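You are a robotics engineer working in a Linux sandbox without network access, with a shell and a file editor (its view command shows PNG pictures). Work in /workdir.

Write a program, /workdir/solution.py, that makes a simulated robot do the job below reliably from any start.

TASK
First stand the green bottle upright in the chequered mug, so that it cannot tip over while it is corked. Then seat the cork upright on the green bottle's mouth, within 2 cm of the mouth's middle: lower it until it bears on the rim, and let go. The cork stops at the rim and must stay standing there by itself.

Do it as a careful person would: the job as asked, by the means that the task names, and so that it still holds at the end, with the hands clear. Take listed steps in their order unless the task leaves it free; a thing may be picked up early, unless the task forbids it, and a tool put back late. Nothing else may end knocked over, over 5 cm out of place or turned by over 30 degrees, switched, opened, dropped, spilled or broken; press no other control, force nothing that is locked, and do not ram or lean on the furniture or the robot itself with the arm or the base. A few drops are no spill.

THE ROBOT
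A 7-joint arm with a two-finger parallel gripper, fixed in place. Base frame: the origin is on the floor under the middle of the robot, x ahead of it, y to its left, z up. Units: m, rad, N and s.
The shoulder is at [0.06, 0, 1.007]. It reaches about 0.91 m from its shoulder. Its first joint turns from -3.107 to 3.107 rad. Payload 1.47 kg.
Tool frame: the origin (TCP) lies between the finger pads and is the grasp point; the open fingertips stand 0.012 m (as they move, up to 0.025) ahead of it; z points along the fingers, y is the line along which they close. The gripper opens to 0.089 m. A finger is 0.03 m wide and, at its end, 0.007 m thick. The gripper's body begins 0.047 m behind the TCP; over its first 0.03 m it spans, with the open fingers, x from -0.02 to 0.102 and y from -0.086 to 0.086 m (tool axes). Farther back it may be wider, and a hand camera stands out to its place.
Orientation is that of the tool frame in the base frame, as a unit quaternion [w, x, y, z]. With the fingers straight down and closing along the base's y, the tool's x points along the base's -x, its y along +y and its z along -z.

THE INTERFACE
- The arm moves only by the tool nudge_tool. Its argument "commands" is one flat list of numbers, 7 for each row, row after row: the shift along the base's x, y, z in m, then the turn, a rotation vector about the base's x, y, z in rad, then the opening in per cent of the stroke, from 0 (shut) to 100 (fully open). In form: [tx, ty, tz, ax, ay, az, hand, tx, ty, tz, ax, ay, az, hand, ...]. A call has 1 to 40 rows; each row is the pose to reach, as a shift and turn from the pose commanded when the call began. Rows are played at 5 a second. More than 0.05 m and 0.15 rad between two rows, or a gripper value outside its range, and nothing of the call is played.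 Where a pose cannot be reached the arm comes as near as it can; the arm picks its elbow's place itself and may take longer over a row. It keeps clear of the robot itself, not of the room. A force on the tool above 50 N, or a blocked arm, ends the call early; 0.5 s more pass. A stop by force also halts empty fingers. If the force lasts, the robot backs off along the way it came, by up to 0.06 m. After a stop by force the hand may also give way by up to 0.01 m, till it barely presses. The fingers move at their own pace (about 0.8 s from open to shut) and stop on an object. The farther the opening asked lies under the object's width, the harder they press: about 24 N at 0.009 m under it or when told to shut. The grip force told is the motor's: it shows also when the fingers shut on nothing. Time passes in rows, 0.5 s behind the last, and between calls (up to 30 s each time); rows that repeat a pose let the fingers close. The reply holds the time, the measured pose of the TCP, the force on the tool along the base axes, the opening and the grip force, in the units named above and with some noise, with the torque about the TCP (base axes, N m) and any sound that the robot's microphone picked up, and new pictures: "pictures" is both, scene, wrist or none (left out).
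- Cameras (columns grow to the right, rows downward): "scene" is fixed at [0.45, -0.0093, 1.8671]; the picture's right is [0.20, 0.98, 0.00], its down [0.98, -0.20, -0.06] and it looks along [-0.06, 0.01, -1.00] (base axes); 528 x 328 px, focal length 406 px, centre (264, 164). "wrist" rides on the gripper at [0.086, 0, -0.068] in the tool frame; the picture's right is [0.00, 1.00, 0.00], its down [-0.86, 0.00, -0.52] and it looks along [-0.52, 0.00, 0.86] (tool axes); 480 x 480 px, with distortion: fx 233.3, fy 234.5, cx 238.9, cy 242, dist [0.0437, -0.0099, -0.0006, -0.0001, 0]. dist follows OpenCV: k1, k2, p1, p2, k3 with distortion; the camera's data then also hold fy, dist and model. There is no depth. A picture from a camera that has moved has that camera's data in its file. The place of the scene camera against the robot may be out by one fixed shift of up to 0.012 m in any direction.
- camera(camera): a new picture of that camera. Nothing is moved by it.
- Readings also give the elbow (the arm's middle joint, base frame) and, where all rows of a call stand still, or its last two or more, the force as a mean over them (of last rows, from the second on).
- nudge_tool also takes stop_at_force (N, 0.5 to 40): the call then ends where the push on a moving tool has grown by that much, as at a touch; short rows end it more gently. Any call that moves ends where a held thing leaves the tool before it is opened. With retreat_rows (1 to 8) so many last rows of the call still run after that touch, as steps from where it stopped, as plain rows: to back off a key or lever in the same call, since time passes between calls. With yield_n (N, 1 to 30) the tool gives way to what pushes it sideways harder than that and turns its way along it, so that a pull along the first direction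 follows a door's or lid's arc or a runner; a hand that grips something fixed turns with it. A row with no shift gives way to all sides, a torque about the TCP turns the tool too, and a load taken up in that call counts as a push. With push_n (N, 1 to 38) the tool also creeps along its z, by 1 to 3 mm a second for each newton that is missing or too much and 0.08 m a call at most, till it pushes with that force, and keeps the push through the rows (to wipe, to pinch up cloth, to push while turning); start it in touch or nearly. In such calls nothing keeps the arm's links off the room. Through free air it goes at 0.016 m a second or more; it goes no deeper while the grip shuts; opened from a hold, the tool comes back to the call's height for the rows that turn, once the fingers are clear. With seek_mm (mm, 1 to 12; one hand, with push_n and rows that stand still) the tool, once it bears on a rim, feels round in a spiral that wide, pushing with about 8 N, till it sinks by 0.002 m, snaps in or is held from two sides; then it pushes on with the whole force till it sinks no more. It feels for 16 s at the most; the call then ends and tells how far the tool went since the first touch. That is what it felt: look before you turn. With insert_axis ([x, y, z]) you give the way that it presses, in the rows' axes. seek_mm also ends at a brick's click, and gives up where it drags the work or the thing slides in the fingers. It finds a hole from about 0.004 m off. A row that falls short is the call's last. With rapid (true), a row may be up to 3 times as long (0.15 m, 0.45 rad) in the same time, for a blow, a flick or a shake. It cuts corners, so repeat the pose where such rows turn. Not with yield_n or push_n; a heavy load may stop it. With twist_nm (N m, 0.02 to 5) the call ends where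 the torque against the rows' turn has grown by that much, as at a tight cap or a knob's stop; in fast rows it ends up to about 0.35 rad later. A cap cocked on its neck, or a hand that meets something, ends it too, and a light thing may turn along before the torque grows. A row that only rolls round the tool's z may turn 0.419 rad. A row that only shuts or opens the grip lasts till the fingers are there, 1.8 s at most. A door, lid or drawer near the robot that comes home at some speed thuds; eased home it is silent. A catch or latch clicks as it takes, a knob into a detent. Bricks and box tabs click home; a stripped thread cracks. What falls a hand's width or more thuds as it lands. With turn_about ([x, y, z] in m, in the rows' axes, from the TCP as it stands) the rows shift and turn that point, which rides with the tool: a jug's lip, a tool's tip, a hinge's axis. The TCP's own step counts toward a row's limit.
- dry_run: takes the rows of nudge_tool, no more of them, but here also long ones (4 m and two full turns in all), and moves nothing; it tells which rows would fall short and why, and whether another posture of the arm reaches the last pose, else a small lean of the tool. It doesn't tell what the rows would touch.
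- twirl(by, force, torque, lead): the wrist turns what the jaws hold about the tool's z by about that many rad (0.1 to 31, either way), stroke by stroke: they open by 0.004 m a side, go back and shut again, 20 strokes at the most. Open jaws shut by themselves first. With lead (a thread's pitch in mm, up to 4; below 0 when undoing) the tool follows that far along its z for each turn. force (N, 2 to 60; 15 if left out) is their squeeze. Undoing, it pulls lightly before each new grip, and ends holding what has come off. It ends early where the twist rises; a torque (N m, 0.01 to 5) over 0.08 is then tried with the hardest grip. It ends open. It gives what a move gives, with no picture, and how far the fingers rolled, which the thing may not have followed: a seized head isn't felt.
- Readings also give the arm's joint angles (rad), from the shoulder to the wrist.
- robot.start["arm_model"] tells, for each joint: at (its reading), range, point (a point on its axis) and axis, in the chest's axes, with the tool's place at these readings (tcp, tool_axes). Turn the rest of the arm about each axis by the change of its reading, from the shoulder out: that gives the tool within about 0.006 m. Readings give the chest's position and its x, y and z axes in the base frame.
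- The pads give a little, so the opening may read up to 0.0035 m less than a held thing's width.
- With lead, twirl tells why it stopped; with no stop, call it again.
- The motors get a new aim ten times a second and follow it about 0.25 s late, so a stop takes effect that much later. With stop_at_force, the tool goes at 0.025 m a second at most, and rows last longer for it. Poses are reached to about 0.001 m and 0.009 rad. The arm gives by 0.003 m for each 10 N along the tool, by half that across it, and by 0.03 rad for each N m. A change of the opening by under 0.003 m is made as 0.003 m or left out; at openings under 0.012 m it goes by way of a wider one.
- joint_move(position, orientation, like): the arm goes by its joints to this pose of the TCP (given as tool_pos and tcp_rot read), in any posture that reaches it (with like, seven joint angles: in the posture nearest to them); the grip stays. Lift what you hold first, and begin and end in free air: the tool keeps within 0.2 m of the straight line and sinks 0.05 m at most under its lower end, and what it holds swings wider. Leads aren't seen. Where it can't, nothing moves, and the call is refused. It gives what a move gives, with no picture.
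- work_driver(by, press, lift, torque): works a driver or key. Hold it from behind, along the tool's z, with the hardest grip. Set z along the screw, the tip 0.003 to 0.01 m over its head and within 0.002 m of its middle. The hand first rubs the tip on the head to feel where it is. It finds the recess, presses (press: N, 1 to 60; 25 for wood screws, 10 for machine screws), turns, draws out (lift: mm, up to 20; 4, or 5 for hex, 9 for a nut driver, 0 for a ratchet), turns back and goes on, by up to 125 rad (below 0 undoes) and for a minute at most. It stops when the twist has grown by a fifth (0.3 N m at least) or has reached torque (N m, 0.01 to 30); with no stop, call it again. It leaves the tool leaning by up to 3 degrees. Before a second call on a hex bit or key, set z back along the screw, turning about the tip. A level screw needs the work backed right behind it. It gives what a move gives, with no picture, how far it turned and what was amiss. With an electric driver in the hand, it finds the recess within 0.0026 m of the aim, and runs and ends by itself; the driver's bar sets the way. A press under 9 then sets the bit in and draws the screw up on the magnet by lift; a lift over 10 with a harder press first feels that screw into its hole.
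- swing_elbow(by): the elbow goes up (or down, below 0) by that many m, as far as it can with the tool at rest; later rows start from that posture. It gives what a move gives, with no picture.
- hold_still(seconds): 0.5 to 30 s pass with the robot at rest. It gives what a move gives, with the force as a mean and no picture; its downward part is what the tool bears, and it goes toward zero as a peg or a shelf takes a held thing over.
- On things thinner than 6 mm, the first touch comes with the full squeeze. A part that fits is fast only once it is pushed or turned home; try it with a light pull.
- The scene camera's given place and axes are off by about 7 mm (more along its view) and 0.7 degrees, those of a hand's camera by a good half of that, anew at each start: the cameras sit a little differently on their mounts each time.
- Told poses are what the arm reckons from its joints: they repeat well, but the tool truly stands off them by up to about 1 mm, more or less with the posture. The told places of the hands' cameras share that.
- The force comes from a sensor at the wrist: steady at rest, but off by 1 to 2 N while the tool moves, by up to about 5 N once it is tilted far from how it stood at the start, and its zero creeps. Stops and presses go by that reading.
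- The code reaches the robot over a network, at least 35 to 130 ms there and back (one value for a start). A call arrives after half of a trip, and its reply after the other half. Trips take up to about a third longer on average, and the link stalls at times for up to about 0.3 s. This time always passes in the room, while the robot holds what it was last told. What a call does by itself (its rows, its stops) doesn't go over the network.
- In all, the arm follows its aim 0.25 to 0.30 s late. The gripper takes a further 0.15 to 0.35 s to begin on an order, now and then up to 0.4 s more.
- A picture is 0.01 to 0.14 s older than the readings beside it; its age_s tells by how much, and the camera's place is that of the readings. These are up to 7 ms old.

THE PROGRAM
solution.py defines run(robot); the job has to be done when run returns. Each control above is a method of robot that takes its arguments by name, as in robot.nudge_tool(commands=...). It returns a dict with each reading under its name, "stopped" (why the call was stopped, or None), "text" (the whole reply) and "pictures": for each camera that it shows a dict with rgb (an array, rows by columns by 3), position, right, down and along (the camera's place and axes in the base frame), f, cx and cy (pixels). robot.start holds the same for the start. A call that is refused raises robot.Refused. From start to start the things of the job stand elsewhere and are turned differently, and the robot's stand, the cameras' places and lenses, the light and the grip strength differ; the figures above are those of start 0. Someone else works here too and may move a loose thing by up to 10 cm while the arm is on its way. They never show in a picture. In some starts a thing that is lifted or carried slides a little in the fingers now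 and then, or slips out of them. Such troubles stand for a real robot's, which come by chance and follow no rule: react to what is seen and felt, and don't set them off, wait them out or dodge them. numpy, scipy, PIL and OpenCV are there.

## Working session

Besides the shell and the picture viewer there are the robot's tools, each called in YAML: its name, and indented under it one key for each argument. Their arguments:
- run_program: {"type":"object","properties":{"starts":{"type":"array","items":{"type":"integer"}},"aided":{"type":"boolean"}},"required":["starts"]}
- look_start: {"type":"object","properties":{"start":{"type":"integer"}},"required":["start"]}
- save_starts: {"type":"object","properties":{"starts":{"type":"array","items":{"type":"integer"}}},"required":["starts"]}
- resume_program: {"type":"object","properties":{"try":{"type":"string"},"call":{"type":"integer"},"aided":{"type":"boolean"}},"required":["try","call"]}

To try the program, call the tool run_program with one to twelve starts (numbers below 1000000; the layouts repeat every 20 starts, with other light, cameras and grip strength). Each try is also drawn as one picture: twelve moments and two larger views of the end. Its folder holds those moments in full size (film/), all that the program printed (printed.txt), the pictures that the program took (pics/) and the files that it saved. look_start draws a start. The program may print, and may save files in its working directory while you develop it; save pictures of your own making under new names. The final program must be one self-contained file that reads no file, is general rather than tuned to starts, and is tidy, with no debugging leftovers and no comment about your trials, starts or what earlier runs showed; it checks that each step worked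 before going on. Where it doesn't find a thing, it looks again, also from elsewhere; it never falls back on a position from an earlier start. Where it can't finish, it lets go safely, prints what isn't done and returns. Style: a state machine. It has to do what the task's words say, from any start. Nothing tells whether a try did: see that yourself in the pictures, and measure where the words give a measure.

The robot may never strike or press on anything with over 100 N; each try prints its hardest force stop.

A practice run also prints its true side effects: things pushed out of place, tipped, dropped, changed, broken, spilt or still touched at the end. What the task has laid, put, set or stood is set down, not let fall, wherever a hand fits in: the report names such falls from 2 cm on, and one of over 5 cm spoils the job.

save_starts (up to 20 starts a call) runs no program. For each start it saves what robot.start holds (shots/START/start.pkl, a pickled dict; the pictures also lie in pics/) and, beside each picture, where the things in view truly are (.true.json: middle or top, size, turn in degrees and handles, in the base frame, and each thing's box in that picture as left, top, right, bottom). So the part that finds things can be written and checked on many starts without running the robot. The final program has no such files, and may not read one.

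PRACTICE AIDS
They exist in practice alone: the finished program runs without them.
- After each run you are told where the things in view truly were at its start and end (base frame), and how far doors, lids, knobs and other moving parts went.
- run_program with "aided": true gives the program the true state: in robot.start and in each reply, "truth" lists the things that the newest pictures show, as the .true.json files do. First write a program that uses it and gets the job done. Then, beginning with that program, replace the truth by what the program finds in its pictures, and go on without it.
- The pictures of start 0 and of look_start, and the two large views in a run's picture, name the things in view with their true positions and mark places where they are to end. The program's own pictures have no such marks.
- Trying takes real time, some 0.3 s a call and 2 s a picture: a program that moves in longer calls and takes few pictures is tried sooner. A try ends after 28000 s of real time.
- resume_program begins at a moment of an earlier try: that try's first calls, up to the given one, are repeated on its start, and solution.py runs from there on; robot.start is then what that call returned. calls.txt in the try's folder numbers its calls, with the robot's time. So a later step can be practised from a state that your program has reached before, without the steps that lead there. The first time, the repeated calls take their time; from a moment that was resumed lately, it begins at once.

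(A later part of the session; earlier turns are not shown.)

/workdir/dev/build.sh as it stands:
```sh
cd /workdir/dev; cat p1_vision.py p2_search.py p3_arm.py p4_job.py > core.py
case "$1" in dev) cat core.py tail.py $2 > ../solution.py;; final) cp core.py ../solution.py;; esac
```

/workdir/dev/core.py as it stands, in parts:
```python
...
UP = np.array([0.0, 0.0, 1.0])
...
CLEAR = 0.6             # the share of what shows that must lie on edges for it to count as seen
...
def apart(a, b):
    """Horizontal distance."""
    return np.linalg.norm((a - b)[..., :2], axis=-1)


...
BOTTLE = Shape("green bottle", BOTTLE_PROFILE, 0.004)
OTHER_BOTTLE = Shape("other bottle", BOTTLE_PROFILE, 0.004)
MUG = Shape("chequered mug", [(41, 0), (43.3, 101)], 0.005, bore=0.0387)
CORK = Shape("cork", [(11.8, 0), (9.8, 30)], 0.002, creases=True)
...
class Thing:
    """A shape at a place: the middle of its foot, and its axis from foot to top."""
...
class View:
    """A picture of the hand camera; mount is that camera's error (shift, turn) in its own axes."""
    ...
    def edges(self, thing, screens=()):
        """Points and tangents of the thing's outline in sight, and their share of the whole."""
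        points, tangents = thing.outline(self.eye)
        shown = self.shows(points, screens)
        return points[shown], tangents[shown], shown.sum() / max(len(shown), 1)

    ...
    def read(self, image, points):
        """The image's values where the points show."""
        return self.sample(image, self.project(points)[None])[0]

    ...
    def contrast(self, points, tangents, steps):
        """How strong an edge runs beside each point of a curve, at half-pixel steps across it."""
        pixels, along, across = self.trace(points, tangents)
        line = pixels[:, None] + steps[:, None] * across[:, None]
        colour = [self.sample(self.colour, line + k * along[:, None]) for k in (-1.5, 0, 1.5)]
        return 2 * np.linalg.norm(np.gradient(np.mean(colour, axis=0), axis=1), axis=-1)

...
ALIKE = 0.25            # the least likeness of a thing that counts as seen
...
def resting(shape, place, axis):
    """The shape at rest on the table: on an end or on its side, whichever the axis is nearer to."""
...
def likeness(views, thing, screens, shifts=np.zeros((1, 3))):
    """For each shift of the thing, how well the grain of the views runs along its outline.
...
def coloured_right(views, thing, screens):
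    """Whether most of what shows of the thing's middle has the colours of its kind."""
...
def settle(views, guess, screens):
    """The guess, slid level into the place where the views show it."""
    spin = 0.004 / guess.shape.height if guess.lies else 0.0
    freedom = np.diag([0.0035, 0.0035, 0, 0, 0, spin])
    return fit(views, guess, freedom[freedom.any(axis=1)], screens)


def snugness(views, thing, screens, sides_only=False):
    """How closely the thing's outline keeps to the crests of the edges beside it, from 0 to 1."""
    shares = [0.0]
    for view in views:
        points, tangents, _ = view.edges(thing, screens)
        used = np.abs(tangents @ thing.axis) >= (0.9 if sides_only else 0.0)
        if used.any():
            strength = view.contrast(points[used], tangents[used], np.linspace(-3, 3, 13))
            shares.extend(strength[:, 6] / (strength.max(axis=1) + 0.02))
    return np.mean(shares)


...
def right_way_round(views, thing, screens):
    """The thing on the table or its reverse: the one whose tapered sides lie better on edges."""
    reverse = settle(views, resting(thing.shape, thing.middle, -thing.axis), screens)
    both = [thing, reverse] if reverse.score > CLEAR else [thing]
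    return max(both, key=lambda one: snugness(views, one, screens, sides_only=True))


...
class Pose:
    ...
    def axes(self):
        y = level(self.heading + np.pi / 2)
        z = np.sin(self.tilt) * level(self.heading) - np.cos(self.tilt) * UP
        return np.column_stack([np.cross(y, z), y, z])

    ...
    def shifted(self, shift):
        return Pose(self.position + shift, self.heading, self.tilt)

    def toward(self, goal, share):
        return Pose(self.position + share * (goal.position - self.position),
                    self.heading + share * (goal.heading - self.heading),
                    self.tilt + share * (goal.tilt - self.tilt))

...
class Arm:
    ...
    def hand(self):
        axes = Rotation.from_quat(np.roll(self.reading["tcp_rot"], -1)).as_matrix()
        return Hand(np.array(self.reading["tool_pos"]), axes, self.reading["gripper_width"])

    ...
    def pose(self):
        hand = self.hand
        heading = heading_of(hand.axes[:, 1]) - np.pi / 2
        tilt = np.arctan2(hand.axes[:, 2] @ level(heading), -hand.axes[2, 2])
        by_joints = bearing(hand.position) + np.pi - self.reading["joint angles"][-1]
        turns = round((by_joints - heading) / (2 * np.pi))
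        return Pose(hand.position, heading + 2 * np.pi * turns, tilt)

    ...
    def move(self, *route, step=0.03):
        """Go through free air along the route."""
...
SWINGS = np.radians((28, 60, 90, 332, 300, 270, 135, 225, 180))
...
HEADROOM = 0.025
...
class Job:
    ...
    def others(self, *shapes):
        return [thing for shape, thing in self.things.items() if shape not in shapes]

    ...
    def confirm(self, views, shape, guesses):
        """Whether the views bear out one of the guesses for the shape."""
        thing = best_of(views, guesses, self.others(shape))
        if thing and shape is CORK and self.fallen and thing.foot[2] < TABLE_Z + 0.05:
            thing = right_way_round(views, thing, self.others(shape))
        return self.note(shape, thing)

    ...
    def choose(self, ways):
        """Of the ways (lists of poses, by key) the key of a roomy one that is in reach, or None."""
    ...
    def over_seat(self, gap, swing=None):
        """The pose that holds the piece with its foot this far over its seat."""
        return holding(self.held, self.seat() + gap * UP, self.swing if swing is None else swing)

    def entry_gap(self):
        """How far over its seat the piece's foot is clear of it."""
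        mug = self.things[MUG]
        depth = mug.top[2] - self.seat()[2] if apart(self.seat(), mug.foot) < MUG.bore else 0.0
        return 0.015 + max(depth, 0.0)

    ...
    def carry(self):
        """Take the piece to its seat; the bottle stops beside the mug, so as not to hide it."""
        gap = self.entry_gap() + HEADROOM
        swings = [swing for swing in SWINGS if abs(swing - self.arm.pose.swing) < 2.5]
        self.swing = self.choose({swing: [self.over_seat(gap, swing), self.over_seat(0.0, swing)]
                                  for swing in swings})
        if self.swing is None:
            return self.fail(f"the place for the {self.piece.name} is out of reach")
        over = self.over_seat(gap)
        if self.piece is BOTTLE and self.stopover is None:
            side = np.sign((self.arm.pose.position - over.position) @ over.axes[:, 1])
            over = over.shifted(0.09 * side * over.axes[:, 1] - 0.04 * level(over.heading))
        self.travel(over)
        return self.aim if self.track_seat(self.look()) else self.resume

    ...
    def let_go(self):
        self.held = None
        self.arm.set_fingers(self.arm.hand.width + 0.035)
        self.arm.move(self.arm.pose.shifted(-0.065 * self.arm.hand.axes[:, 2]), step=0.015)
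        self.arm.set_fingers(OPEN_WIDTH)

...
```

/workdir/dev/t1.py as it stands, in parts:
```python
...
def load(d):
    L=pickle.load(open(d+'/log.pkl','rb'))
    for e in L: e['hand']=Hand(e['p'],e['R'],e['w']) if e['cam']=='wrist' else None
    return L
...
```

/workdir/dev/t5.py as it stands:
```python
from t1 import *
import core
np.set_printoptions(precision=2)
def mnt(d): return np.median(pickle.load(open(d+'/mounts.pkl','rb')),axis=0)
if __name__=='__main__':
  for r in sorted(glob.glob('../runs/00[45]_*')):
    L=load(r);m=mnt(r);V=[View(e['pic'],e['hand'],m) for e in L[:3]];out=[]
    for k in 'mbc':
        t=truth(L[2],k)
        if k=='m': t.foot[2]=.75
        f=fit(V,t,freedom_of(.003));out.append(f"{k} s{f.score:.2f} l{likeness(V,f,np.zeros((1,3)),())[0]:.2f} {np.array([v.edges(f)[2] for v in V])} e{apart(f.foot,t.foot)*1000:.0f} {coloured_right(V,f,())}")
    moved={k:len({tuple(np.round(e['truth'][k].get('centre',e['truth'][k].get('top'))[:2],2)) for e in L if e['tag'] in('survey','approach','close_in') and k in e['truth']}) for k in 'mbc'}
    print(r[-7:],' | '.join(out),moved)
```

```bash
cd /workdir/dev; cut -c1-150 ../runs/016_start186/log.txt | grep -v dry | awk '/== check green/{f=1} f' | sed -n '1,40p'; echo; cut -c1-150 ../runs/016_start187/log.txt | grep -v dry | awk '/== DROP/{n++} n>=2' | sed -n '1,150p'
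```

```text
== check green bottle
  #27 shot 9 b[0.634, 0.06, 0.87]0 m[0.63, 0.06, 0.758] c[0.55, 0.35, 0.765]0
  #28 nudge_tool t49.0 [0.4476, 0.0405, 1.101] w0.0888 F[0.1, 0.2, 0.0] q[-0.1 -0.3  0.2  2.   0.1  1.5  2.6]  
  #29 shot 10 b[0.634, 0.06, 0.87]0 m[0.63, 0.06, 0.758] c[0.55, 0.35, 0.765]0
     fit bottle [0.6332 0.0609 0.758 ] ax[0. 0. 1.] s0.99 l0.77 d [1.1 0.8 0. ]
     fit ed mug [0.6301 0.0594 0.75  ] ax[0. 0. 1.] s0.94 l0.45 d [ 0.3 -0.8  0. ]
== resume cork
== approach cork
  #31 nudge_tool t54.1 [0.5436, 0.336, 0.8287] w0.0888 F[0.2, 0.2, 0.1] q[0.2 0.4 0.4 2.  0.1 0.4 2.5]  
  #32 shot 11 b[0.634, 0.06, 0.87]0 m[0.63, 0.06, 0.758] c[0.595, 0.285, 0.765]0
     fit cork [0.5834 0.301  0.75  ] ax[0. 0. 1.] s0.99 l0.67 d [ 32.9 -49.5   0. ]
== approach cork
  #34 nudge_tool t58.5 [0.5741, 0.2878, 0.8304] w0.0888 F[0.0, 0.1, 0.2] q[0.1 0.4 0.3 2.  0.1 0.4 2.5]  
  #35 shot 12 b[0.634, 0.06, 0.87]0 m[0.63, 0.06, 0.758] c[0.598, 0.279, 0.765]0
     fit cork [0.5978 0.2798 0.75  ] ax[0. 0. 1.] s0.97 l0.66 d [ 14.4 -21.3   0. ]
== approach cork
  #37 nudge_tool t62.7 [0.5885, 0.2657, 0.8292] w0.0888 F[-0.2, -0.1, -0.3] q[0.1 0.4 0.3 2.  0.1 0.4 2.5]  
  #38 shot 13 b[0.634, 0.06, 0.87]0 m[0.63, 0.06, 0.758] c[0.598, 0.279, 0.765]0
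     fit cork [0.5972 0.2784 0.75  ] ax[0. 0. 1.] s0.90 l0.65 d [-0.6 -1.4  0. ]
== close_in cork
  #39 nudge_tool t65.5 [0.5979, 0.2787, 0.7854] w0.0888 F[0.0, -0.2, -0.2] q[0.2 0.6 0.3 2.  0.1 0.3 2.5]  
  #40 shot 14 b[0.634, 0.06, 0.87]0 m[0.63, 0.06, 0.758] c[0.598, 0.279, 0.765]0
     fit cork [0.5971 0.279  0.75  ] ax[0. 0. 1.] s0.95 l0.61 d [-0.1  0.6  0. ]
== grip cork
  #41 nudge_tool t67.9 [0.5976, 0.2786, 0.7854] w0.0224 F[0.1, 0.1, -0.1] q[0.2 0.6 0.3 2.  0.1 0.3 2.5]  
  #42 nudge_tool t69.3 [0.5972, 0.2787, 0.8162] w0.0224 F[0.1, 0.1, -0.1] q[0.2 0.5 0.3 2.  0.1 0.4 2.5]  
  #43 shot 15 b[0.634, 0.06, 0.87]0 m[0.63, 0.06, 0.758] c[0.599, 0.279, 0.796]0
     fit cork [ 0.011  -0.0002  0.0346] ax[-0.366 -0.003 -0.931] s1.00 inhand d [-1.3 -0.2  1.4]
== DROP cork
  #44 nudge_tool t75.1 [0.5903, 0.2874, 1.0265] w0.0224 F[-0.1, 0.1, -0.2] q[ 0.3  0.5  0.4  1.3 -0.4  1.5  1.7]  
  #45 nudge_tool t80.9 [0.581, 0.2985, 0.8648] w0.0224 F[-0.1, 0.1, 0.1] q[ 0.2  0.4  0.3  2.1 -1.8  0.2  1.9]  
  #46 nudge_tool t82.9 [0.5811, 0.2984, 0.8648] w0.0599 F[0.0, 0.1, 0.1] q[ 0.2  0.4  0.3  2.1 -1.8  0.2  1.9]  
  #47 hold_still t85.4 [0.5811, 0.2984, 0.8648] w0.0599 F[0.0, 0.2, 0.2] q[ 0.2  0.4  0.3  2.1 -1.8  0.2  1.9]  
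== after_slip cork
  #48 nudge_tool t88.2 [0.5812, 0.2978, 1.1502] w0.0599 F[0.1, 0.1, -0.3] q[ 0.1 -0.1  0.4  1.9 -0.3  0.6  0.5]  
  #49 joint_move t91.3 [0.3515, 0.3019, 1.1498] w0.0599 F[0.0, 0.1, -0.1] q[ 0.6 -0.2  0.2  1.7  0.   1.6  2.6]  
  #50 nudge_tool t92.9 [0.4221, 0.3765, 1.0995] w0.0599 F[-0.1, 0.1, -0.2] q[ 0.6  0.2  0.2  1.4 -0.   1.5  2.7]  
  #51 nudge_tool t94.7 [0.4222, 0.3763, 1.1] w0.0888 F[0.0, 0.1, -0.1] q[ 0.6  0.2  0.2  1.5 -0.   1.5  2.7]  
== resume cork
== find cork

== DROP cork
  #65 nudge_tool t115.6 [0.5722, 0.2162, 0.8621] w0.0227 F[-0.4, 0.0, 0.1] q[ 0.4  0.4 -0.   1.8  0.1  1.  -2.1]  
  #66 nudge_tool t117.4 [0.5723, 0.2162, 0.8621] w0.0599 F[-0.4, 0.0, 0.1] q[ 0.4  0.4 -0.   1.8  0.1  1.  -2.1]  
  #67 hold_still t120.0 [0.5722, 0.2162, 0.8621] w0.0599 F[-0.1, 0.1, 0.1] q[ 0.4  0.4 -0.   1.8  0.1  1.  -2.1]  
== after_slip cork
  #68 nudge_tool t122.9 [0.4989, 0.1888, 1.1503] w0.0599 F[-0.1, 0.1, 0.0] q[ 0.3  0.1  0.   1.4  0.1  1.7 -2. ]  
  #69 joint_move t128.9 [0.3807, 0.2716, 1.15] w0.0599 F[0.0, 0.2, 0.1] q[ 0.6 -0.2  0.1  1.7  0.   1.6  2.6]  
  #70 nudge_tool t130.7 [0.4588, 0.3369, 1.0999] w0.0599 F[0.2, 0.2, 0.2] q[ 0.6  0.2  0.1  1.5 -0.   1.5  2.7]  
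  #71 nudge_tool t132.5 [0.4587, 0.3368, 1.0996] w0.0888 F[0.0, 0.4, 0.0] q[ 0.6  0.2  0.1  1.5 -0.   1.5  2.7]  
== resume cork
== find cork
  #73 nudge_tool t133.7 [0.4589, 0.3367, 1.1007] w0.0888 F[0.1, 0.3, 0.1] q[ 0.6  0.2  0.1  1.5 -0.   1.5  2.7]  
  #74 shot 20 b[0.579, 0.008, 0.87]0 m[0.58, 0.01, 0.758] c[0.567, 0.241, 0.765]180
  #76 nudge_tool t136.1 [0.417, 0.1552, 1.1] w0.0888 F[0.2, 0.4, 0.1] q[ 0.5 -0.3 -0.1  2.  -0.   1.5  2.7]  
  #77 shot 21 b[0.579, 0.008, 0.87]0 m[0.58, 0.01, 0.758] c[0.567, 0.241, 0.765]180
  #79 nudge_tool t138.6 [0.579, 0.0616, 1.0997] w0.0888 F[0.0, 0.4, -0.2] q[ 0.3  0.2 -0.3  1.4  0.   1.5  2.6]  
  #80 shot 22 b[0.579, 0.008, 0.87]0 m[0.58, 0.01, 0.758] c[0.567, 0.241, 0.765]180
     search cork 0.25 True 3 8 4.3s
     fit cork [0.5696 0.242  0.75  ] ax[0. 0. 1.] s0.94 l0.47 d [ -11.2  234.3 -233. ]
     fit cork [0.5684 0.2411 0.78  ] ax[ 0.  0. -1.] s0.97 d [-1.1 -0.9  0. ]
== resume cork
== approach cork
  #82 nudge_tool t147.3 [0.5521, 0.2205, 0.8298] w0.0888 F[0.1, 0.5, -0.2] q[ 0.4  0.3 -0.   2.2  0.5  0.4  2.2]  
  #83 shot 23 b[0.579, 0.008, 0.87]0 m[0.58, 0.01, 0.758] c[0.628, 0.249, 0.765]180
     fit None cork
== find cork
  #85 nudge_tool t151.6 [0.4589, 0.3372, 1.1004] w0.0888 F[0.4, 0.1, 0.1] q[ 0.6  0.2  0.1  1.5 -0.   1.5  2.7]  
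  #86 shot 24 b[0.579, 0.008, 0.87]0 m[0.58, 0.01, 0.758] c[0.628, 0.249, 0.765]180
  #88 nudge_tool t154.1 [0.4174, 0.1554, 1.0993] w0.0888 F[0.0, 0.2, 0.0] q[ 0.5 -0.3 -0.1  2.  -0.   1.5  2.7]  
  #89 shot 25 b[0.579, 0.008, 0.87]0 m[0.58, 0.01, 0.758] c[0.628, 0.249, 0.765]180
  #91 nudge_tool t156.5 [0.579, 0.0611, 1.1006] w0.0888 F[0.1, 0.2, 0.0] q[ 0.4  0.2 -0.3  1.4  0.   1.5  2.6]  
  #92 shot 26 b[0.579, 0.008, 0.87]0 m[0.58, 0.01, 0.758] c[0.628, 0.249, 0.765]180
     search cork 0.25 True 3 8 4.4s
     fit cork [0.6308 0.2505 0.75  ] ax[0. 0. 1.] s0.93 l0.48 d [  50.   242.7 -233. ]
     fit cork [0.6296 0.2497 0.78  ] ax[ 0.  0. -1.] s0.96 d [-1.3 -0.8  0. ]
== resume cork
== approach cork
  #94 nudge_tool t165.4 [0.6128, 0.2293, 0.8298] w0.0888 F[0.1, 0.3, -0.3] q[ 0.4  0.4 -0.1  2.   0.4  0.5  2.2]  
  #95 shot 27 b[0.579, 0.008, 0.87]0 m[0.58, 0.01, 0.758] c[0.628, 0.249, 0.765]180
     fit cork [0.6295 0.2505 0.78  ] ax[ 0.  0. -1.] s0.99 l0.71 d [-0.1  0.8  0. ]
     fit cork [0.6306 0.2527 0.75  ] ax[0. 0. 1.] s0.70 d [1.1 2.2 0. ]
== close_in cork
  #96 nudge_tool t168.7 [0.6235, 0.2435, 0.7851] w0.0888 F[0.0, 0.3, -0.3] q[ 0.4  0.6 -0.   1.9  0.5  0.4  2.2]  
  #97 shot 28 b[0.579, 0.008, 0.87]0 m[0.58, 0.01, 0.758] c[0.628, 0.249, 0.765]180
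     fit cork [0.6295 0.251  0.78  ] ax[ 0.  0. -1.] s1.00 l0.69 d [-0.   0.5  0. ]
     fit cork [0.6311 0.2526 0.75  ] ax[0. 0. 1.] s0.64 d [1.6 1.7 0. ]
== grip cork
  #98 nudge_tool t171.5 [0.6235, 0.2431, 0.7851] w0.0232 F[0.1, 0.3, 0.1] q[ 0.4  0.6 -0.   1.9  0.5  0.4  2.2]  
  #99 nudge_tool t172.9 [0.6236, 0.2431, 0.8145] w0.0232 F[0.1, 0.5, -0.6] q[ 0.4  0.5 -0.   1.9  0.5  0.4  2.2]  
  #100 shot 29 b[0.579, 0.008, 0.87]0 m[0.58, 0.01, 0.758] c[0.628, 0.249, 0.795]179
     fit cork [-0.0073 -0.0003  0.0072] ax[ 0.347 -0.014  0.938] s0.98 inhand d [ 0.2 -0.3 -1. ]
== carry cork
  #102 nudge_tool t179.1 [0.5785, 0.2129, 1.0295] w0.0232 F[0.6, 0.2, 0.2] q[ 0.7  0.6 -0.2  1.1 -0.4  1.8  2.1]  
  #103 nudge_tool t183.5 [0.5532, 0.1949, 0.8103] w0.0232 F[0.8, 0.0, 0.1] q[ 0.9  0.8 -0.2  1.6 -0.9  1.5  2.5]  
  #104 shot 30 b[0.579, 0.008, 0.87]0 m[0.58, 0.01, 0.758] c[0.56, 0.176, 0.803]90
     fit cork [-0.0072  0.0008  0.008 ] ax[ 0.363 -0.013  0.932] s0.99 inhand d [0.1 1.2 0.8]
== aim cork
  #105 nudge_tool t185.1 [0.5533, 0.196, 0.7864] w0.0232 F[0.8, -0.1, 0.2] q[ 0.9  0.9 -0.2  1.6 -0.9  1.4  2.5]  
  #106 shot 31 b[0.579, 0.008, 0.87]0 m[0.58, 0.01, 0.758] c[0.56, 0.177, 0.779]91
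     fit cork [-0.0069  0.0004  0.0078] ax[ 0.359 -0.017  0.933] s1.00 inhand d [ 0.3 -0.5 -0.2]
== lower cork
  #107 nudge_tool t187.5 [0.553, 0.1956, 0.7744] w0.0232 F[0.9, -0.1, 1.1] q[ 0.9  0.9 -0.2  1.6 -0.9  1.4  2.5] stopped in row 8: the force on the to
  #108 shot 32 b[0.58, 0.008, 0.87]0 m[0.58, 0.01, 0.758] c[0.56, 0.177, 0.766]91
     fit cork [-0.0066  0.0005  0.0076] ax[ 0.358 -0.014  0.933] s1.00 inhand d [ 0.3  0.1 -0.2]
== release cork
  #109 nudge_tool t189.5 [0.553, 0.1956, 0.7744] w0.0581 F[0.9, -0.2, 0.4] q[ 0.9  0.9 -0.2  1.6 -0.9  1.4  2.5]  
  #110 nudge_tool t191.3 [0.5315, 0.2524, 0.7975] w0.0581 F[0.7, -0.1, 0.2] q[ 1.   0.9 -0.2  1.5 -0.8  1.6  2.5]  
  #111 nudge_tool t193.2 [0.5315, 0.2523, 0.7975] w0.0888 F[0.9, -0.1, 0.1] q[ 1.   0.9 -0.2  1.5 -0.8  1.6  2.5]  
== approach cork
  #112 nudge_tool t196.4 [0.5128, 0.2295, 1.1501] w0.0888 F[0.9, -0.3, 0.2] q[ 1.1  0.4 -0.2  1.4 -1.   2.   2. ]  
  #113 joint_move t201.3 [0.4588, 0.1316, 1.1497] w0.0888 F[0.4, 0.0, -0.1] q[ 0.2 -0.2  0.1  1.7  0.   1.6 -1.6]  
  #115 nudge_tool t204.8 [0.564, 0.1665, 0.8231] w0.0888 F[0.4, 0.3, -0.1] q[ 0.2  0.4  0.1  2.   0.1  0.8 -1.7]  
  #116 shot 33 b[0.58, 0.008, 0.87]0 m[0.58, 0.01, 0.758] c[0.56, 0.178, 0.763]94
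     fit cork [0.5556 0.1903 0.7618] ax[ 0.378 -0.923 -0.067] s1.00 l0.67 d [ 1.4 -0.7  0. ]
     fit cork [0.5649 0.1632 0.7618] ax[-0.242  0.968 -0.067] s0.81 d [-2.1  0.6  0. ]
== close_in cork
  #117 nudge_tool t207.8 [0.5644, 0.1691, 0.7781] w0.0888 F[0.3, -0.1, 0.1] q[ 0.2  0.5  0.1  2.   0.1  0.7 -1.7]  
  #118 shot 34 b[0.58, 0.008, 0.87]0 m[0.58, 0.01, 0.758] c[0.56, 0.178, 0.763]94
     fit cork [0.556  0.1901 0.7618] ax[ 0.371 -0.926 -0.067] s1.00 l0.73 d [ 0.4 -0.2  0. ]
     fit cork [0.568  0.165  0.7618] ax[-0.501  0.863 -0.067] s0.69 d [0.8 2.6 0. ]
  #119 nudge_tool t209.9 [0.5655, 0.166, 0.8238] w0.0888 F[0.4, 0.2, 0.0] q[ 0.2  0.4  0.1  2.   0.1  0.8 -1.7]  
== resume cork
== approach cork
  #120 nudge_tool t213.0 [0.5211, 0.1532, 1.1504] w0.0888 F[0.4, 0.1, -0.2] q[ 0.2  0.1  0.1  1.4  0.1  1.6 -1.7]  
  #121 joint_move t217.3 [0.4474, 0.1622, 1.1495] w0.0888 F[0.8, 0.0, 0.0] q[ 0.3 -0.2  0.1  1.7  0.   1.6  1.4]  
  #123 nudge_tool t220.8 [0.5455, 0.2035, 0.8257] w0.0888 F[0.7, 0.2, 0.1] q[ 0.5  0.4  0.1  2.  -0.5  0.8  1.9]  
  #124 shot 35 b[0.58, 0.008, 0.87]0 m[0.58, 0.01, 0.758] c[0.56, 0.178, 0.763]94
     fit cork [0.5664 0.167  0.7618] ax[-0.482  0.874 -0.067] s0.73 l0.30 d [-1.5  2.   0. ]
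     fit cork [0.5542 0.1932 0.7618] ax[ 0.38  -0.923 -0.067] s0.99 d [2.2 0.  0. ]
== approach cork
  #125 nudge_tool t224.5 [0.5255, 0.1908, 1.1511] w0.0888 F[0.5, 0.3, 0.0] q[ 0.5  0.1  0.1  1.4 -0.4  1.6  1.6]  
  #126 joint_move t228.9 [0.4589, 0.1328, 1.1501] w0.0888 F[0.6, 0.3, -0.1] q[ 0.2 -0.2  0.1  1.7  0.   1.6 -1.6]  
  #128 nudge_tool t232.5 [0.5633, 0.169, 0.8227] w0.0888 F[0.4, 0.2, -0.2] q[ 0.2  0.4  0.1  2.   0.1  0.8 -1.7]  
  #129 shot 36 b[0.58, 0.008, 0.87]0 m[0.58, 0.01, 0.758] c[0.56, 0.178, 0.763]94
     fit cork [0.5555 0.1905 0.7618] ax[ 0.378 -0.923 -0.067] s1.00 l0.68 d [ 1.3 -2.7  0. ]
     fit cork [0.5647 0.1636 0.7618] ax[-0.251  0.966 -0.067] s0.78 d [-2.2  0.8  0. ]
== close_in cork
  #130 nudge_tool t235.6 [0.5641, 0.1703, 0.7788] w0.0888 F[0.3, 0.3, 0.1] q[ 0.2  0.5  0.1  2.   0.1  0.7 -1.7]  
  #131 shot 37 b[0.58, 0.008, 0.87]0 m[0.58, 0.01, 0.758] c[0.56, 0.178, 0.763]94
     fit cork [0.556  0.19   0.7618] ax[ 0.374 -0.925 -0.067] s1.00 l0.73 d [ 0.5 -0.5  0. ]
     fit cork [0.568  0.165  0.7618] ax[-0.507  0.859 -0.067] s0.67 d [0.9 2.7 0. ]
  #132 nudge_tool t237.6 [0.5651, 0.1655, 0.8236] w0.0888 F[0.2, 0.0, 0.0] q[ 0.2  0.4  0.1  2.   0.1  0.8 -1.7]  
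== resume cork
== approach cork
  #133 nudge_tool t240.6 [0.5209, 0.153, 1.1498] w0.0888 F[0.4, 0.0, 0.0] q[ 0.2  0.1  0.1  1.4  0.1  1.6 -1.7]  
  #134 joint_move t244.9 [0.4476, 0.1624, 1.1498] w0.0888 F[0.5, 0.2, -0.1] q[ 0.3 -0.2  0.1  1.7  0.   1.6  1.4]  
  #136 nudge_tool t248.5 [0.5448, 0.203, 0.8257] w0.0888 F[0.6, 0.2, 0.0] q[ 0.4  0.4  0.1  2.  -0.5  0.8  1.9]  
  #137 shot 38 b[0.58, 0.008, 0.87]0 m[0.58, 0.01, 0.758] c[0.56, 0.178, 0.763]94
     fit cork [0.5663 0.167  0.7618] ax[-0.474  0.878 -0.067] s0.69 l0.28 d [-1.8  2.   0. ]
     fit cork [0.5542 0.1933 0.7618] ax[ 0.377 -0.924 -0.067] s1.00 d [ 2.2 -0.1  0. ]
== approach cork
  #138 nudge_tool t252.2 [0.5261, 0.1917, 1.1506] w0.0888 F[0.7, 0.3, -0.2] q[ 0.5  0.1  0.1  1.4 -0.4  1.6  1.6]  
  #139 joint_move t256.6 [0.4583, 0.1337, 1.1497] w0.0888 F[0.9, 0.0, -0.3] q[ 0.2 -0.2  0.1  1.7  0.   1.6 -1.7]  
  #141 nudge_tool t260.1 [0.5637, 0.1684, 0.8231] w0.0888 F[0.3, 0.2, 0.1] q[ 0.2  0.4  0.1  2.   0.1  0.8 -1.7]  
  #142 shot 39 b[0.58, 0.008, 0.87]0 m[0.58, 0.01, 0.758] c[0.56, 0.178, 0.763]94
     fit cork [0.5556 0.1904 0.7618] ax[ 0.377 -0.924 -0.067] s1.00 l0.67 d [ 1.4 -2.8  0. ]
     fit cork [0.5647 0.1633 0.7618] ax[-0.237  0.969 -0.067] s0.79 d [-2.2  0.6  0. ]
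== close_in cork
  #143 nudge_tool t263.1 [0.5648, 0.1695, 0.7782] w0.0888 F[0.5, 0.3, 0.1] q[ 0.2  0.5  0.1  2.   0.1  0.7 -1.7]  
  #144 shot 40 b[0.58, 0.008, 0.87]0 m[0.58, 0.01, 0.758] c[0.56, 0.178, 0.763]94
     fit cork [0.5559 0.1902 0.7618] ax[ 0.373 -0.925 -0.067] s1.00 l0.73 d [ 0.3 -0.2  0. ]
     fit cork [0.5648 0.1639 0.7618] ax[-0.25   0.966 -0.067] s0.72 d [-2.3  1.4  0. ]
== grip cork
  #145 nudge_tool t266.1 [0.5648, 0.1694, 0.7785] w0.0224 F[0.5, 0.2, 0.1] q[ 0.2  0.5  0.1  2.   0.1  0.7 -1.7]  
  #146 nudge_tool t267.6 [0.5645, 0.1696, 0.809] w0.0224 F[0.7, 0.5, 0.1] q[ 0.2  0.4  0.1  2.   0.1  0.8 -1.7]  
  #147 shot 41 b[0.58, 0.008, 0.87]0 m[0.58, 0.01, 0.758] c[0.56, 0.179, 0.794]94
     fit cork [0.0215 0.0004 0.017 ] ax[-1.    -0.008 -0.018] s1.00 inhand d [ 0.4  0.4 -1.7]
== carry cork
  #149 nudge_tool t273.7 [0.5557, 0.0763, 1.1205] w0.0224 F[0.8, 0.2, -0.3] q[ 0.2 -0.2  0.2  2.1 -0.9  1.1 -1.6]  
  #150 nudge_tool t277.1 [0.5656, 0.0153, 1.0442] w0.0224 F[0.5, 0.1, -0.2] q[ 0.1 -0.2  0.2  2.6 -2.2  1.  -0.6]  
  #151 shot 42 b[0.58, 0.008, 0.87]0 m[0.58, 0.01, 0.758] c[0.579, 0.007, 1.035]1
     fit cork [ 0.0215 -0.0005  0.0176] ax[-1.    -0.012 -0.022] s0.98 inhand d [-0.  -0.9  0.7]
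     fit bottle [0.5766 0.0091 0.758 ] ax[0. 0. 1.] s0.94 l0.57 d [-4.2  1.4  0. ]
== aim cork
  #152 nudge_tool t278.8 [0.562, 0.0172, 1.0198] w0.0224 F[0.5, 0.2, -0.2] q[ 0.1 -0.2  0.2  2.6 -2.2  1.1 -0.5]  
  #153 shot 43 b[0.58, 0.008, 0.87]0 m[0.58, 0.01, 0.758] c[0.575, 0.009, 1.011]1
     fit cork [0.0214 0.0001 0.0177] ax[-0.999 -0.019 -0.026] s0.95 inhand d [-0.1  0.6  0. ]
     fit bottle [0.5794 0.009  0.758 ] ax[0. 0. 1.] s0.88 l0.62 d [ 2.8 -0.1  0. ]
== lower cork
  #154 nudge_tool t281.4 [0.5628, 0.017, 1.0072] w0.0224 F[0.6, 0.5, 0.4] q[ 0.1 -0.1  0.2  2.6 -2.2  1.1 -0.5] stopped in row 9: the force on the too
  #155 shot 44 b[0.58, 0.008, 0.87]0 m[0.58, 0.01, 0.758] c[0.576, 0.009, 0.998]1
     fit cork [0.0215 0.0002 0.0178] ax[-1.    -0.02  -0.022] s1.00 inhand d [0.1 0.  0.1]
     fit bottle [0.5793 0.0083 0.758 ] ax[0. 0. 1.] s0.94 l0.67 d [-0.1 -0.7  0. ]
== release cork
  #156 nudge_tool t283.4 [0.5629, 0.017, 1.0072] w0.0581 F[0.6, 0.3, -0.3] q[ 0.1 -0.1  0.2  2.6 -2.2  1.1 -0.5]  
  #157 nudge_tool t285.2 [0.5043, 0.0468, 1.0082] w0.0581 F[0.8, 0.1, -0.2] q[ 0.2 -0.3  0.3  2.8 -2.   1.1 -0.5]  
  #158 nudge_tool t287.1 [0.5044, 0.0468, 1.0082] w0.0888 F[0.6, 0.1, -0.3] q[ 0.2 -0.3  0.3  2.8 -2.   1.1 -0.5]  
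== check cork
  #159 shot 45 b[0.58, 0.008, 0.87]0 m[0.58, 0.01, 0.758] c[0.576, 0.009, 0.998]0
  #160 nudge_tool t289.0 [0.5047, 0.0468, 1.1498] w0.0888 F[0.7, 0.2, -0.6] q[ 0.2 -0.6  0.2  2.6 -1.8  0.9 -1. ]  
```

```bash
cd /workdir/dev; cat t21.py; echo ----; cat t22.py; echo ----; grep -l dirset t*.py; cat t1.py | head -40
```

```text
from t5 import *
D=pickle.load(open('dirset.pkl','rb'))
def prof(view,thing,only_sides):
    points,tangents,_=view.edges(thing)
    if only_sides:
        k=np.abs(tangents@thing.axis)>.9;points,tangents=points[k],tangents[k]
    if not len(points): return np.zeros((0,13))
    pixels=view.project(points);along=unit(view.project(points+1e-4*tangents)-pixels);across=along[:,::-1]*[1,-1]
    steps=np.arange(-3,3.1,.5)
    line=pixels[:,None]+steps[:,None]*across[:,None]
    col=view.sample(view.colour,line)
    return 2*np.linalg.norm(np.gradient(col,axis=1),axis=-1)
def measures(v,t):
    s=prof(v,t,True);a=prof(v,t,False)
    if not len(s): s=np.zeros((1,13))
    if not len(a): a=np.zeros((1,13))
    return np.array([likeness([v],t,())[0],t.score,(s[:,6]/(s.max(1)+.02)).mean(),(a[:,6]/(a.max(1)+.02)).mean(),(s[:,6]/(s[:,6]+.06)).mean(),(a[:,6]/(a[:,6]+.06)).mean(),s[:,6].mean()*5])
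def place(v,g):
    spin=.004/.03 if g.lies else 0
    fr=np.diag([.0035,.0035,0,0,0,spin]);return fit([v],g,fr[fr.any(axis=1)])
if __name__=='__main__':
  from collections import defaultdict
  R=defaultdict(list)
  for d in D:
    v=View(d['pic'],d['hand'],d['m']);g=d['g']
    if g.lies and g.axis[0]<0: g=resting(CORK,g.middle,-g.axis)
    g.shape=CORK
    A,B=place(v,g),place(v,resting(CORK,g.middle,-g.axis))
    diff=measures(v,A)-measures(v,B);dist=np.linalg.norm(v.eye-d['p'])
    if g.lies: print(d['run'],d['i'],d['tag'],d['p'].round(3)*1000,round(dist,2),diff)
    else: R[d['tag'],g.axis[2]].append(diff)
  for k,a in R.items():
    a=np.array(a);print(k,len(a),'mean',a.mean(0),'min',a.min(0),'wrong',(a<=0).sum(0))
----
from t5 import *
D=pickle.load(open('dirset.pkl','rb'))
from collections import defaultdict
R=defaultdict(list)
for d in D:
    v=View(d['pic'],d['hand'],d['m']);g=d['g'];g.shape=CORK
    if g.lies and g.axis[0]<0: g=resting(CORK,g.middle,-g.axis)
    o=[]
    for h in (g,resting(CORK,g.middle,-g.axis)):
        t=best_of([v],[h],());o.append('?' if t is None else '+' if right_way_round([v],t,()).axis@g.axis>0 else '-')
    if g.lies: R[d['run'],tuple(d['p'].round(2))].append(d['tag'][0]+''.join(o))
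    else: R[d['tag'],g.axis[2]].append(''.join(o))
from collections import Counter
for k,a in R.items(): print(k[0],a if len(a)<6 else Counter(a))
----
t20.py
t21.py
t22.py
from core import *
import pickle,glob,time,sys
np.set_printoptions(precision=1,suppress=True,linewidth=190)
def load(d):
    L=pickle.load(open(d+'/log.pkl','rb'))
    for e in L: e['hand']=Hand(e['p'],e['R'],e['w']) if e['cam']=='wrist' else None
    return L
def truth(e,k):
    t=e['truth'][k]
    if k=='m': return Thing(MUG,np.r_[t['top'][:2],.752],UP)
    S={'b':BOTTLE,'c':CORK}[k];return Thing(S,np.array(t['centre'])-UP*S.height/2,UP)
def mount_of(L): return np.median([measure_mount(e['pic'],e['hand'])[0] for e in L[1:4]],axis=0)
if __name__=='__main__':
    from collections import defaultdict
    E=defaultdict(list);rng=np.random.default_rng(1)
    for r in sorted(glob.glob('../runs/003_*')):
        L=load(r);ms=[measure_mount(e['pic'],e['hand']) for e in L[1:4]];m=mount_of(L)
        print(r[-7:],m*1000,np.ptp([x[0] for x in ms],axis=0)*1000,[round(x[1],2) for x in ms])
        for e in L:
            if e['cam']!='wrist':continue
            v=View(e['pic'],e['hand'],m);tag=e['tag'];jobs=[]
            b,mu,c=(truth(e,k) for k in 'bmc')
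            if tag in('home','mug'): jobs.append((mu,freedom_of(.004),()))
            if tag in('b_over','b_half','b_in','b_back','c_over'): jobs.append((mu,freedom_of(.004),(b,)))
            if tag in('b_pre','b_pre2','b_at'): jobs.append((b,freedom_of(.004),()))
            if tag in('b_lift','b_near','b_over'): jobs.append((b,freedom_of(.002,.004,.02),()))
            if tag in('b_back','b_top','c_over','c_near','c_back'): jobs.append((b,freedom_of(.004),(mu,c)))
            if tag in('home','mug','c_high','c_pre','c_pre2','c_at','c_back'): jobs.append((c,freedom_of(.004),()))
            if tag in('c_lift','c_over','c_near'): jobs.append((c,freedom_of(.0015,.003,.04),()))
            for t,fr,sc in jobs:
                d=rng.normal(size=len(fr))@fr*.7;g=t.moved(Rotation.from_rotvec(d[3:]).as_matrix(),d[:3],t.middle)
                f=fit([v],g,fr,sc);ax=np.c_[unit(e['R'][:,0]*[-1,-1,0]),e['R'][:,1],UP]
                E[t.shape.name[-6:],tag].append(np.r_[(f.foot-t.foot)@ax*1000,np.degrees(f.lean),f.score*100])
    for k in sorted(E):
        a=np.array(E[k]);print(k,'mean',a.mean(0),'sd',a.std(0)[:3],'max',abs(a).max(0)[:4],'minscore',a[:,4].min().round())
```

```bash
cd /workdir/dev; cat > t28.py <<'E'
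from t5 import *
import multiprocessing as mp
cv2.setNumThreads(1)
def work(r):
    try: L=load(r);m=mnt(r)
    except Exception: return []
    out=[];S={s.name:s for s in (MUG,BOTTLE,OTHER_BOTTLE)}
    for i,e in enumerate(L):
        c=e['truth'].get('c')
        if not c or c['centre'][2]>.769 or e['w']<.08 or e['tag'] not in('approach','close_in'): continue
        if e['things'].get('green bottle',[[0,0,0]])[0][2]<.755: continue
        if c['tilt']<5: g=resting(CORK,c['centre'],UP)
        elif c['tilt']>175: g=resting(CORK,c['centre'],-UP)
        else:
            # direction: belief at the close_in that led to a grip, checked against the later tilt
            js=[j for j in range(i,len(L)-2) if L[j]['tag']=='close_in' and L[j+1]['tag']=='grip' and apart(np.array(L[j]['truth'].get('c',{}).get('centre',[0,0,0])),np.array(c['centre']))<.003]
            if not js: continue
            j=js[0];f,a=L[j]['things']['cork']
            later=[x for x in L[j+2:j+4] if x['tag'] in('carry','aim') and 'c' in x['truth']]
            if not later or 30<later[0]['truth']['c']['tilt']<150: continue
            g=resting(CORK,f+.015*a,a if later[0]['truth']['c']['tilt']<30 else -a)
        if 'cork' not in e['things'] or apart(e['things']['cork'][0]+.015*e['things']['cork'][1],g.middle)>.015: continue
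        v=View(e['pic'],e['hand'],m);sc=[Thing(S[k],*x) for k,x in e['things'].items() if k in S]
        for first in (g,resting(CORK,g.middle,-g.axis)):
            A=settle([v],first,sc);B=settle([v],resting(CORK,A.middle,-A.axis),sc)
            if first is not g: A,B=B,A
            F=lambda t:np.array([t.score,likeness([v],t,sc)[0],snugness([v],t,sc),snugness([v],t,sc,True)])
            out.append((r[8:],i,e['tag'],c['tilt'],first is g,F(A),F(B)))
    return out
if __name__=='__main__':
    with mp.Pool(2) as p: R=sum(p.map(work,sorted(glob.glob('../runs/007_*')+glob.glob('../runs/01[2-6]_*')),1),[])
    pickle.dump(R,open('dir2.pkl','wb'))
E
python3 t28.py; cat > t29.py <<'E'
import pickle,numpy as np
np.set_printoptions(precision=2,suppress=True,linewidth=200)
R=pickle.load(open('dir2.pkl','rb'))
for name,w in dict(score=[1,0,0,0],like=[0,1,0,0],snug=[0,0,1,0],sides=[0,0,0,1],merit=[1,1,1,0],merit_s=[1,1,0,1],all=[1,1,1,1],s2=[1,1,0,2],s3=[1,1,0,3]).items():
  print(name)
  for kind,sel in dict(up=lambda t:t<5,down=lambda t:t>175,lie=lambda t:5<=t<=175).items():
    o=[]
    for tag in('approach','close_in'):
        d=np.array([(r[5]-r[6])@w for r in R if sel(r[3]) and r[2]==tag]);o.append(f'{tag} n{len(d)} wrong {(d<=0).sum()} low {np.sort(d)[:4]} med {np.median(d):.2f}')
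    print('   ',kind,' | '.join(o))
E
python3 t29.py
```

```text
score
    up approach n144 wrong 0 low [0.05 0.07 0.1  0.1 ] med 0.21 | close_in n144 wrong 0 low [0.21 0.21 0.23 0.24] med 0.34
    down approach n24 wrong 0 low [0.15 0.15 0.15 0.17] med 0.23 | close_in n16 wrong 0 low [0.16 0.18 0.18 0.19] med 0.21
    lie approach n52 wrong 9 low [-0.09 -0.09 -0.06 -0.05] med 0.12 | close_in n48 wrong 0 low [0.09 0.13 0.13 0.13] med 0.25
like
    up approach n144 wrong 0 low [0.09 0.12 0.17 0.18] med 0.28 | close_in n144 wrong 0 low [0.   0.01 0.15 0.18] med 0.27
    down approach n24 wrong 0 low [0.19 0.19 0.21 0.21] med 0.25 | close_in n16 wrong 0 low [0.24 0.24 0.25 0.26] med 0.30
    lie approach n52 wrong 2 low [-0.03 -0.02  0.    0.  ] med 0.16 | close_in n48 wrong 0 low [0.09 0.1  0.13 0.13] med 0.28
snug
    up approach n144 wrong 0 low [0.2  0.25 0.25 0.25] med 0.38 | close_in n144 wrong 2 low [-0.01 -0.    0.11  0.14] med 0.37
    down approach n24 wrong 0 low [0.34 0.34 0.34 0.35] med 0.38 | close_in n16 wrong 0 low [0.24 0.25 0.3  0.31] med 0.35
    lie approach n52 wrong 0 low [0.07 0.08 0.13 0.13] med 0.20 | close_in n48 wrong 0 low [0.06 0.06 0.08 0.09] med 0.22
sides
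    up approach n144 wrong 0 low [0.17 0.19 0.19 0.21] med 0.41 | close_in n144 wrong 0 low [0.03 0.04 0.15 0.18] med 0.32
    down approach n24 wrong 0 low [0.27 0.28 0.29 0.29] med 0.38 | close_in n16 wrong 0 low [0.15 0.16 0.22 0.22] med 0.27
    lie approach n52 wrong 0 low [0.09 0.1  0.13 0.13] med 0.26 | close_in n48 wrong 4 low [-0.07 -0.07 -0.03 -0.03] med 0.17
merit
    up approach n144 wrong 0 low [0.51 0.6  0.6  0.61] med 0.87 | close_in n144 wrong 0 low [0.25 0.26 0.52 0.75] med 0.98
    down approach n24 wrong 0 low [0.69 0.69 0.72 0.75] med 0.92 | close_in n16 wrong 0 low [0.77 0.79 0.8  0.81] med 0.88
    lie approach n52 wrong 0 low [0.09 0.11 0.11 0.11] med 0.49 | close_in n48 wrong 0 low [0.28 0.32 0.39 0.41] med 0.74
merit_s
    up approach n144 wrong 0 low [0.56 0.56 0.56 0.59] med 0.90 | close_in n144 wrong 0 low [0.3  0.31 0.57 0.73] med 0.92
    down approach n24 wrong 0 low [0.7  0.7  0.71 0.73] med 0.88 | close_in n16 wrong 0 low [0.68 0.7  0.74 0.75] med 0.83
    lie approach n52 wrong 0 low [0.22 0.23 0.23 0.26] med 0.57 | close_in n48 wrong 0 low [0.39 0.43 0.43 0.45] med 0.65
all
    up approach n144 wrong 0 low [0.76 0.8  0.81 0.83] med 1.29 | close_in n144 wrong 0 low [0.29 0.29 0.67 0.97] med 1.28
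    down approach n24 wrong 0 low [1.04 1.05 1.05 1.06] med 1.27 | close_in n16 wrong 0 low [1.03 1.04 1.05 1.09] med 1.19
    lie approach n52 wrong 0 low [0.39 0.42 0.42 0.44] med 0.75 | close_in n48 wrong 0 low [0.48 0.52 0.54 0.56] med 0.85
s2
    up approach n144 wrong 0 low [0.73 0.75 0.75 0.88] med 1.31 | close_in n144 wrong 0 low [0.33 0.35 0.72 0.97] med 1.23
    down approach n24 wrong 0 low [0.98 1.01 1.05 1.06] med 1.23 | close_in n16 wrong 0 low [0.92 0.95 0.96 1.  ] med 1.07
    lie approach n52 wrong 0 low [0.52 0.54 0.54 0.54] med 0.85 | close_in n48 wrong 0 low [0.43 0.45 0.48 0.5 ] med 0.79
s3
    up approach n144 wrong 0 low [0.9  0.94 0.94 1.09] med 1.73 | close_in n144 wrong 0 low [0.36 0.39 0.87 1.2 ] med 1.55
    down approach n24 wrong 0 low [1.25 1.29 1.41 1.41] med 1.58 | close_in n16 wrong 0 low [1.1  1.16 1.16 1.19] med 1.37
    lie approach n52 wrong 0 low [0.7  0.73 0.73 0.74] med 1.13 | close_in n48 wrong 0 low [0.4  0.43 0.43 0.45] med 0.96
```

```bash
cd /workdir/dev; python3 - <<'E'
import pickle,numpy as np
np.set_printoptions(precision=2,suppress=True,linewidth=200)
A=pickle.load(open('rows_whole.pkl','rb'));B=pickle.load(open('rows.pkl','rb'))
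for n in (3,1):
  for w in (0,.5,1):
    T={};F={}
    for a,b in zip(A,B):
        if a['n']!=n or a['score']<=.6 or not a['col'] or a['like']<.25: continue
        D=T if a['true'] else F
        D[a['k']]=max(D.get(a['k'],-9),a['like']+a['score']+a['snug']+w*b['snug'])
    print(n,w,len(T),np.sort([T[k]-F[k] for k in T if k in F])[:8])
E
```

```text
3 0 48 [0.18 0.3  0.35 0.36 0.36 0.37 0.45 0.52]
3 0.5 48 [0.3  0.35 0.42 0.46 0.47 0.5  0.6  0.62]
3 1 48 [0.4  0.42 0.48 0.55 0.58 0.64 0.69 0.72]
1 0 92 [0.01 0.03 0.09 0.09 0.11 0.32 0.36 0.37]
1 0.5 92 [-0.03  0.04  0.05  0.09  0.21  0.36  0.39  0.51]
1 1 92 [-0.14  0.03  0.1   0.14  0.3   0.37  0.4   0.52]
```

```bash
cd /workdir/dev; python3 - <<'E'
s=open('p2_search.py').read()
a=s.index('def snugness(')
s=s[:a]+'''def snugness(views, thing, screens):
    """How closely the thing's outline keeps to the crests of the edges beside it.

    Its sides, whose taper tells one end from the other, count once more by themselves.
    """
    whole, sides = [0.0], [0.0]
    for view in views:
        points, tangents, _ = view.edges(thing, screens)
        if len(points):
            strength = view.contrast(points, tangents, np.linspace(-3, 3, 13))
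            shares = strength[:, 6] / (strength.max(axis=1) + 0.02)
            whole.extend(shares)
            sides.extend(shares[np.abs(tangents @ thing.axis) > 0.9])
    return np.mean(whole) + np.mean(sides)


def best_of(views, guesses, screens):
    """The guess that suits the views best once it is settled, or None if none does."""
    best, least = None, 0.0
    for guess in guesses:
        thing = settle(views, guess, screens)
        alike = likeness(views, thing, screens)[0]
        merit = thing.score + alike + snugness(views, thing, screens)
        if thing.score > CLEAR and alike > ALIKE and merit > least:
            if thing.shape is not CORK or coloured_right(views, thing, screens):
                best, least = thing, merit
    return best
'''
open('p2_search.py','w').write(s)
s=open('p4_job.py').read()
s=s.replace('''            thing = right_way_round(views, thing, self.others(shape))
''','''            reverse = resting(shape, thing.middle, -thing.axis)
            thing = best_of(views, [thing, reverse], self.others(shape))
''')
s=s.replace('''        """Whether the views bear out one of the guesses for the shape."""
''','''        """Whether the views bear out one of the guesses; a fallen cork is also tried reversed."""
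''')
s=s.replace('''        gap = self.entry_gap() + HEADROOM
        swings = [swing for swing in SWINGS if abs(swing - self.arm.pose.swing) < 2.5]
        self.swing = self.choose({swing: [self.over_seat(gap, swing), self.over_seat(0.0, swing)]
                                  for swing in swings})
''','''        gap, ways = self.entry_gap() + HEADROOM, {}
        for swing in SWINGS[abs(SWINGS - self.arm.pose.swing) < 2.5]:
            down = self.over_seat(0.0, swing)
            ways[swing] = [self.over_seat(gap, swing), down, down.drawn_back()]
        self.swing = self.choose(ways)
''')
s=s.replace('''        self.arm.move(self.arm.pose.shifted(-0.065 * self.arm.hand.axes[:, 2]), step=0.015)
''','''        self.arm.move(self.arm.pose.drawn_back(), step=0.015)
''')
open('p4_job.py','w').write(s)
s=open('p3_arm.py').read()
s=s.replace('''    def toward(self, goal, share):''','''    def drawn_back(self):
        """The pose backed off along the fingers, clear of what was between them."""
        return self.shifted(-0.065 * self.axes[:, 2])

    def toward(self, goal, share):''')
open('p3_arm.py','w').write(s)
E
sh build.sh; awk 'length>100' core.py; python3 -c "import core"; grep -n right_way *.py | grep -v "^t[0-9]"
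cat > t30.py <<'E'
from t5 import *
from collections import Counter
D=pickle.load(open('dirset.pkl','rb'));C=Counter()
for d in D:
    v=View(d['pic'],d['hand'],d['m']);g=d['g'];g.shape=CORK
    if g.lies and g.axis[0]<0: g=resting(CORK,g.middle,-g.axis)
    o=[]
    for h in (g,resting(CORK,g.middle,-g.axis)):
        t=best_of([v],[h],())
        if t: t=best_of([v],[t,resting(CORK,t.middle,-t.axis)],())
        o.append('?' if t is None else '+' if t.axis@g.axis>0 else '-')
    C[(d['run'],tuple(d['p'].round(2).tolist())) if g.lies else (d['tag'],float(g.axis[2])),''.join(o)]+=1
for k in sorted(C,key=str): print(k,C[k])
E
python3 t30.py
```

```text
(('005_start31', (0.65, 0.29, 0.76)), '--') 1
(('006_start40', (0.57, 0.34, 0.76)), '??') 2
(('007_start40', (0.7, 0.33, 0.76)), '--') 2
(('007_start45', (0.55, 0.38, 0.76)), '+?') 1
(('007_start45', (0.55, 0.38, 0.76)), '--') 2
(('007_start45', (0.55, 0.38, 0.76)), '??') 1
(('007_start45', (0.57, 0.38, 0.76)), '--') 2
(('007_start45', (0.57, 0.38, 0.76)), '??') 2
(('007_start52', (0.53, 0.43, 0.76)), '++') 2
(('007_start52', (0.53, 0.43, 0.76)), '+?') 2
(('007_start55', (0.58, 0.34, 0.76)), '++') 1
(('007_start55', (0.58, 0.34, 0.76)), '+?') 1
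(('007_start58', (0.5, 0.33, 0.76)), '++') 2
(('007_start58', (0.65, 0.27, 0.76)), '++') 2
(('007_start58', (0.65, 0.27, 0.76)), '+?') 2
(('014_start141', (0.64, 0.21, 0.76)), '--') 2
(('014_start141', (0.64, 0.21, 0.76)), '??') 2
(('014_start143', (0.53, 0.34, 0.76)), '++') 2
(('014_start143', (0.61, 0.33, 0.76)), '++') 3
(('014_start143', (0.61, 0.33, 0.76)), '?-') 1
(('014_start148', (0.57, 0.32, 0.76)), '--') 2
(('014_start148', (0.57, 0.32, 0.76)), '-?') 1
(('014_start148', (0.57, 0.32, 0.76)), '?-') 1
(('014_start156', (0.54, 0.18, 0.76)), '--') 3
(('014_start156', (0.54, 0.18, 0.76)), '??') 2
(('014_start45', (0.63, 0.33, 0.76)), '++') 3
(('014_start45', (0.63, 0.33, 0.76)), '+?') 1
(('014_start47', (0.54, 0.28, 0.76)), '++') 3
(('014_start47', (0.54, 0.28, 0.76)), '+?') 1
(('014_start47', (0.54, 0.28, 0.76)), '??') 1
(('014_start47', (0.63, 0.21, 0.76)), '++') 3
(('014_start47', (0.63, 0.21, 0.76)), '+?') 1
(('014_start52', (0.55, 0.33, 0.76)), '++') 3
(('014_start52', (0.55, 0.33, 0.76)), '+?') 2
(('approach', -1.0), '++') 5
(('approach', 1.0), '++') 73
(('approach', 1.0), '+?') 1
(('close_in', -1.0), '++') 3
(('close_in', -1.0), '+?') 1
(('close_in', 1.0), '++') 60
(('close_in', 1.0), '+?') 8
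(('find', -1.0), '++') 6
(('find', -1.0), '+?') 4
(('find', -1.0), '??') 1
```

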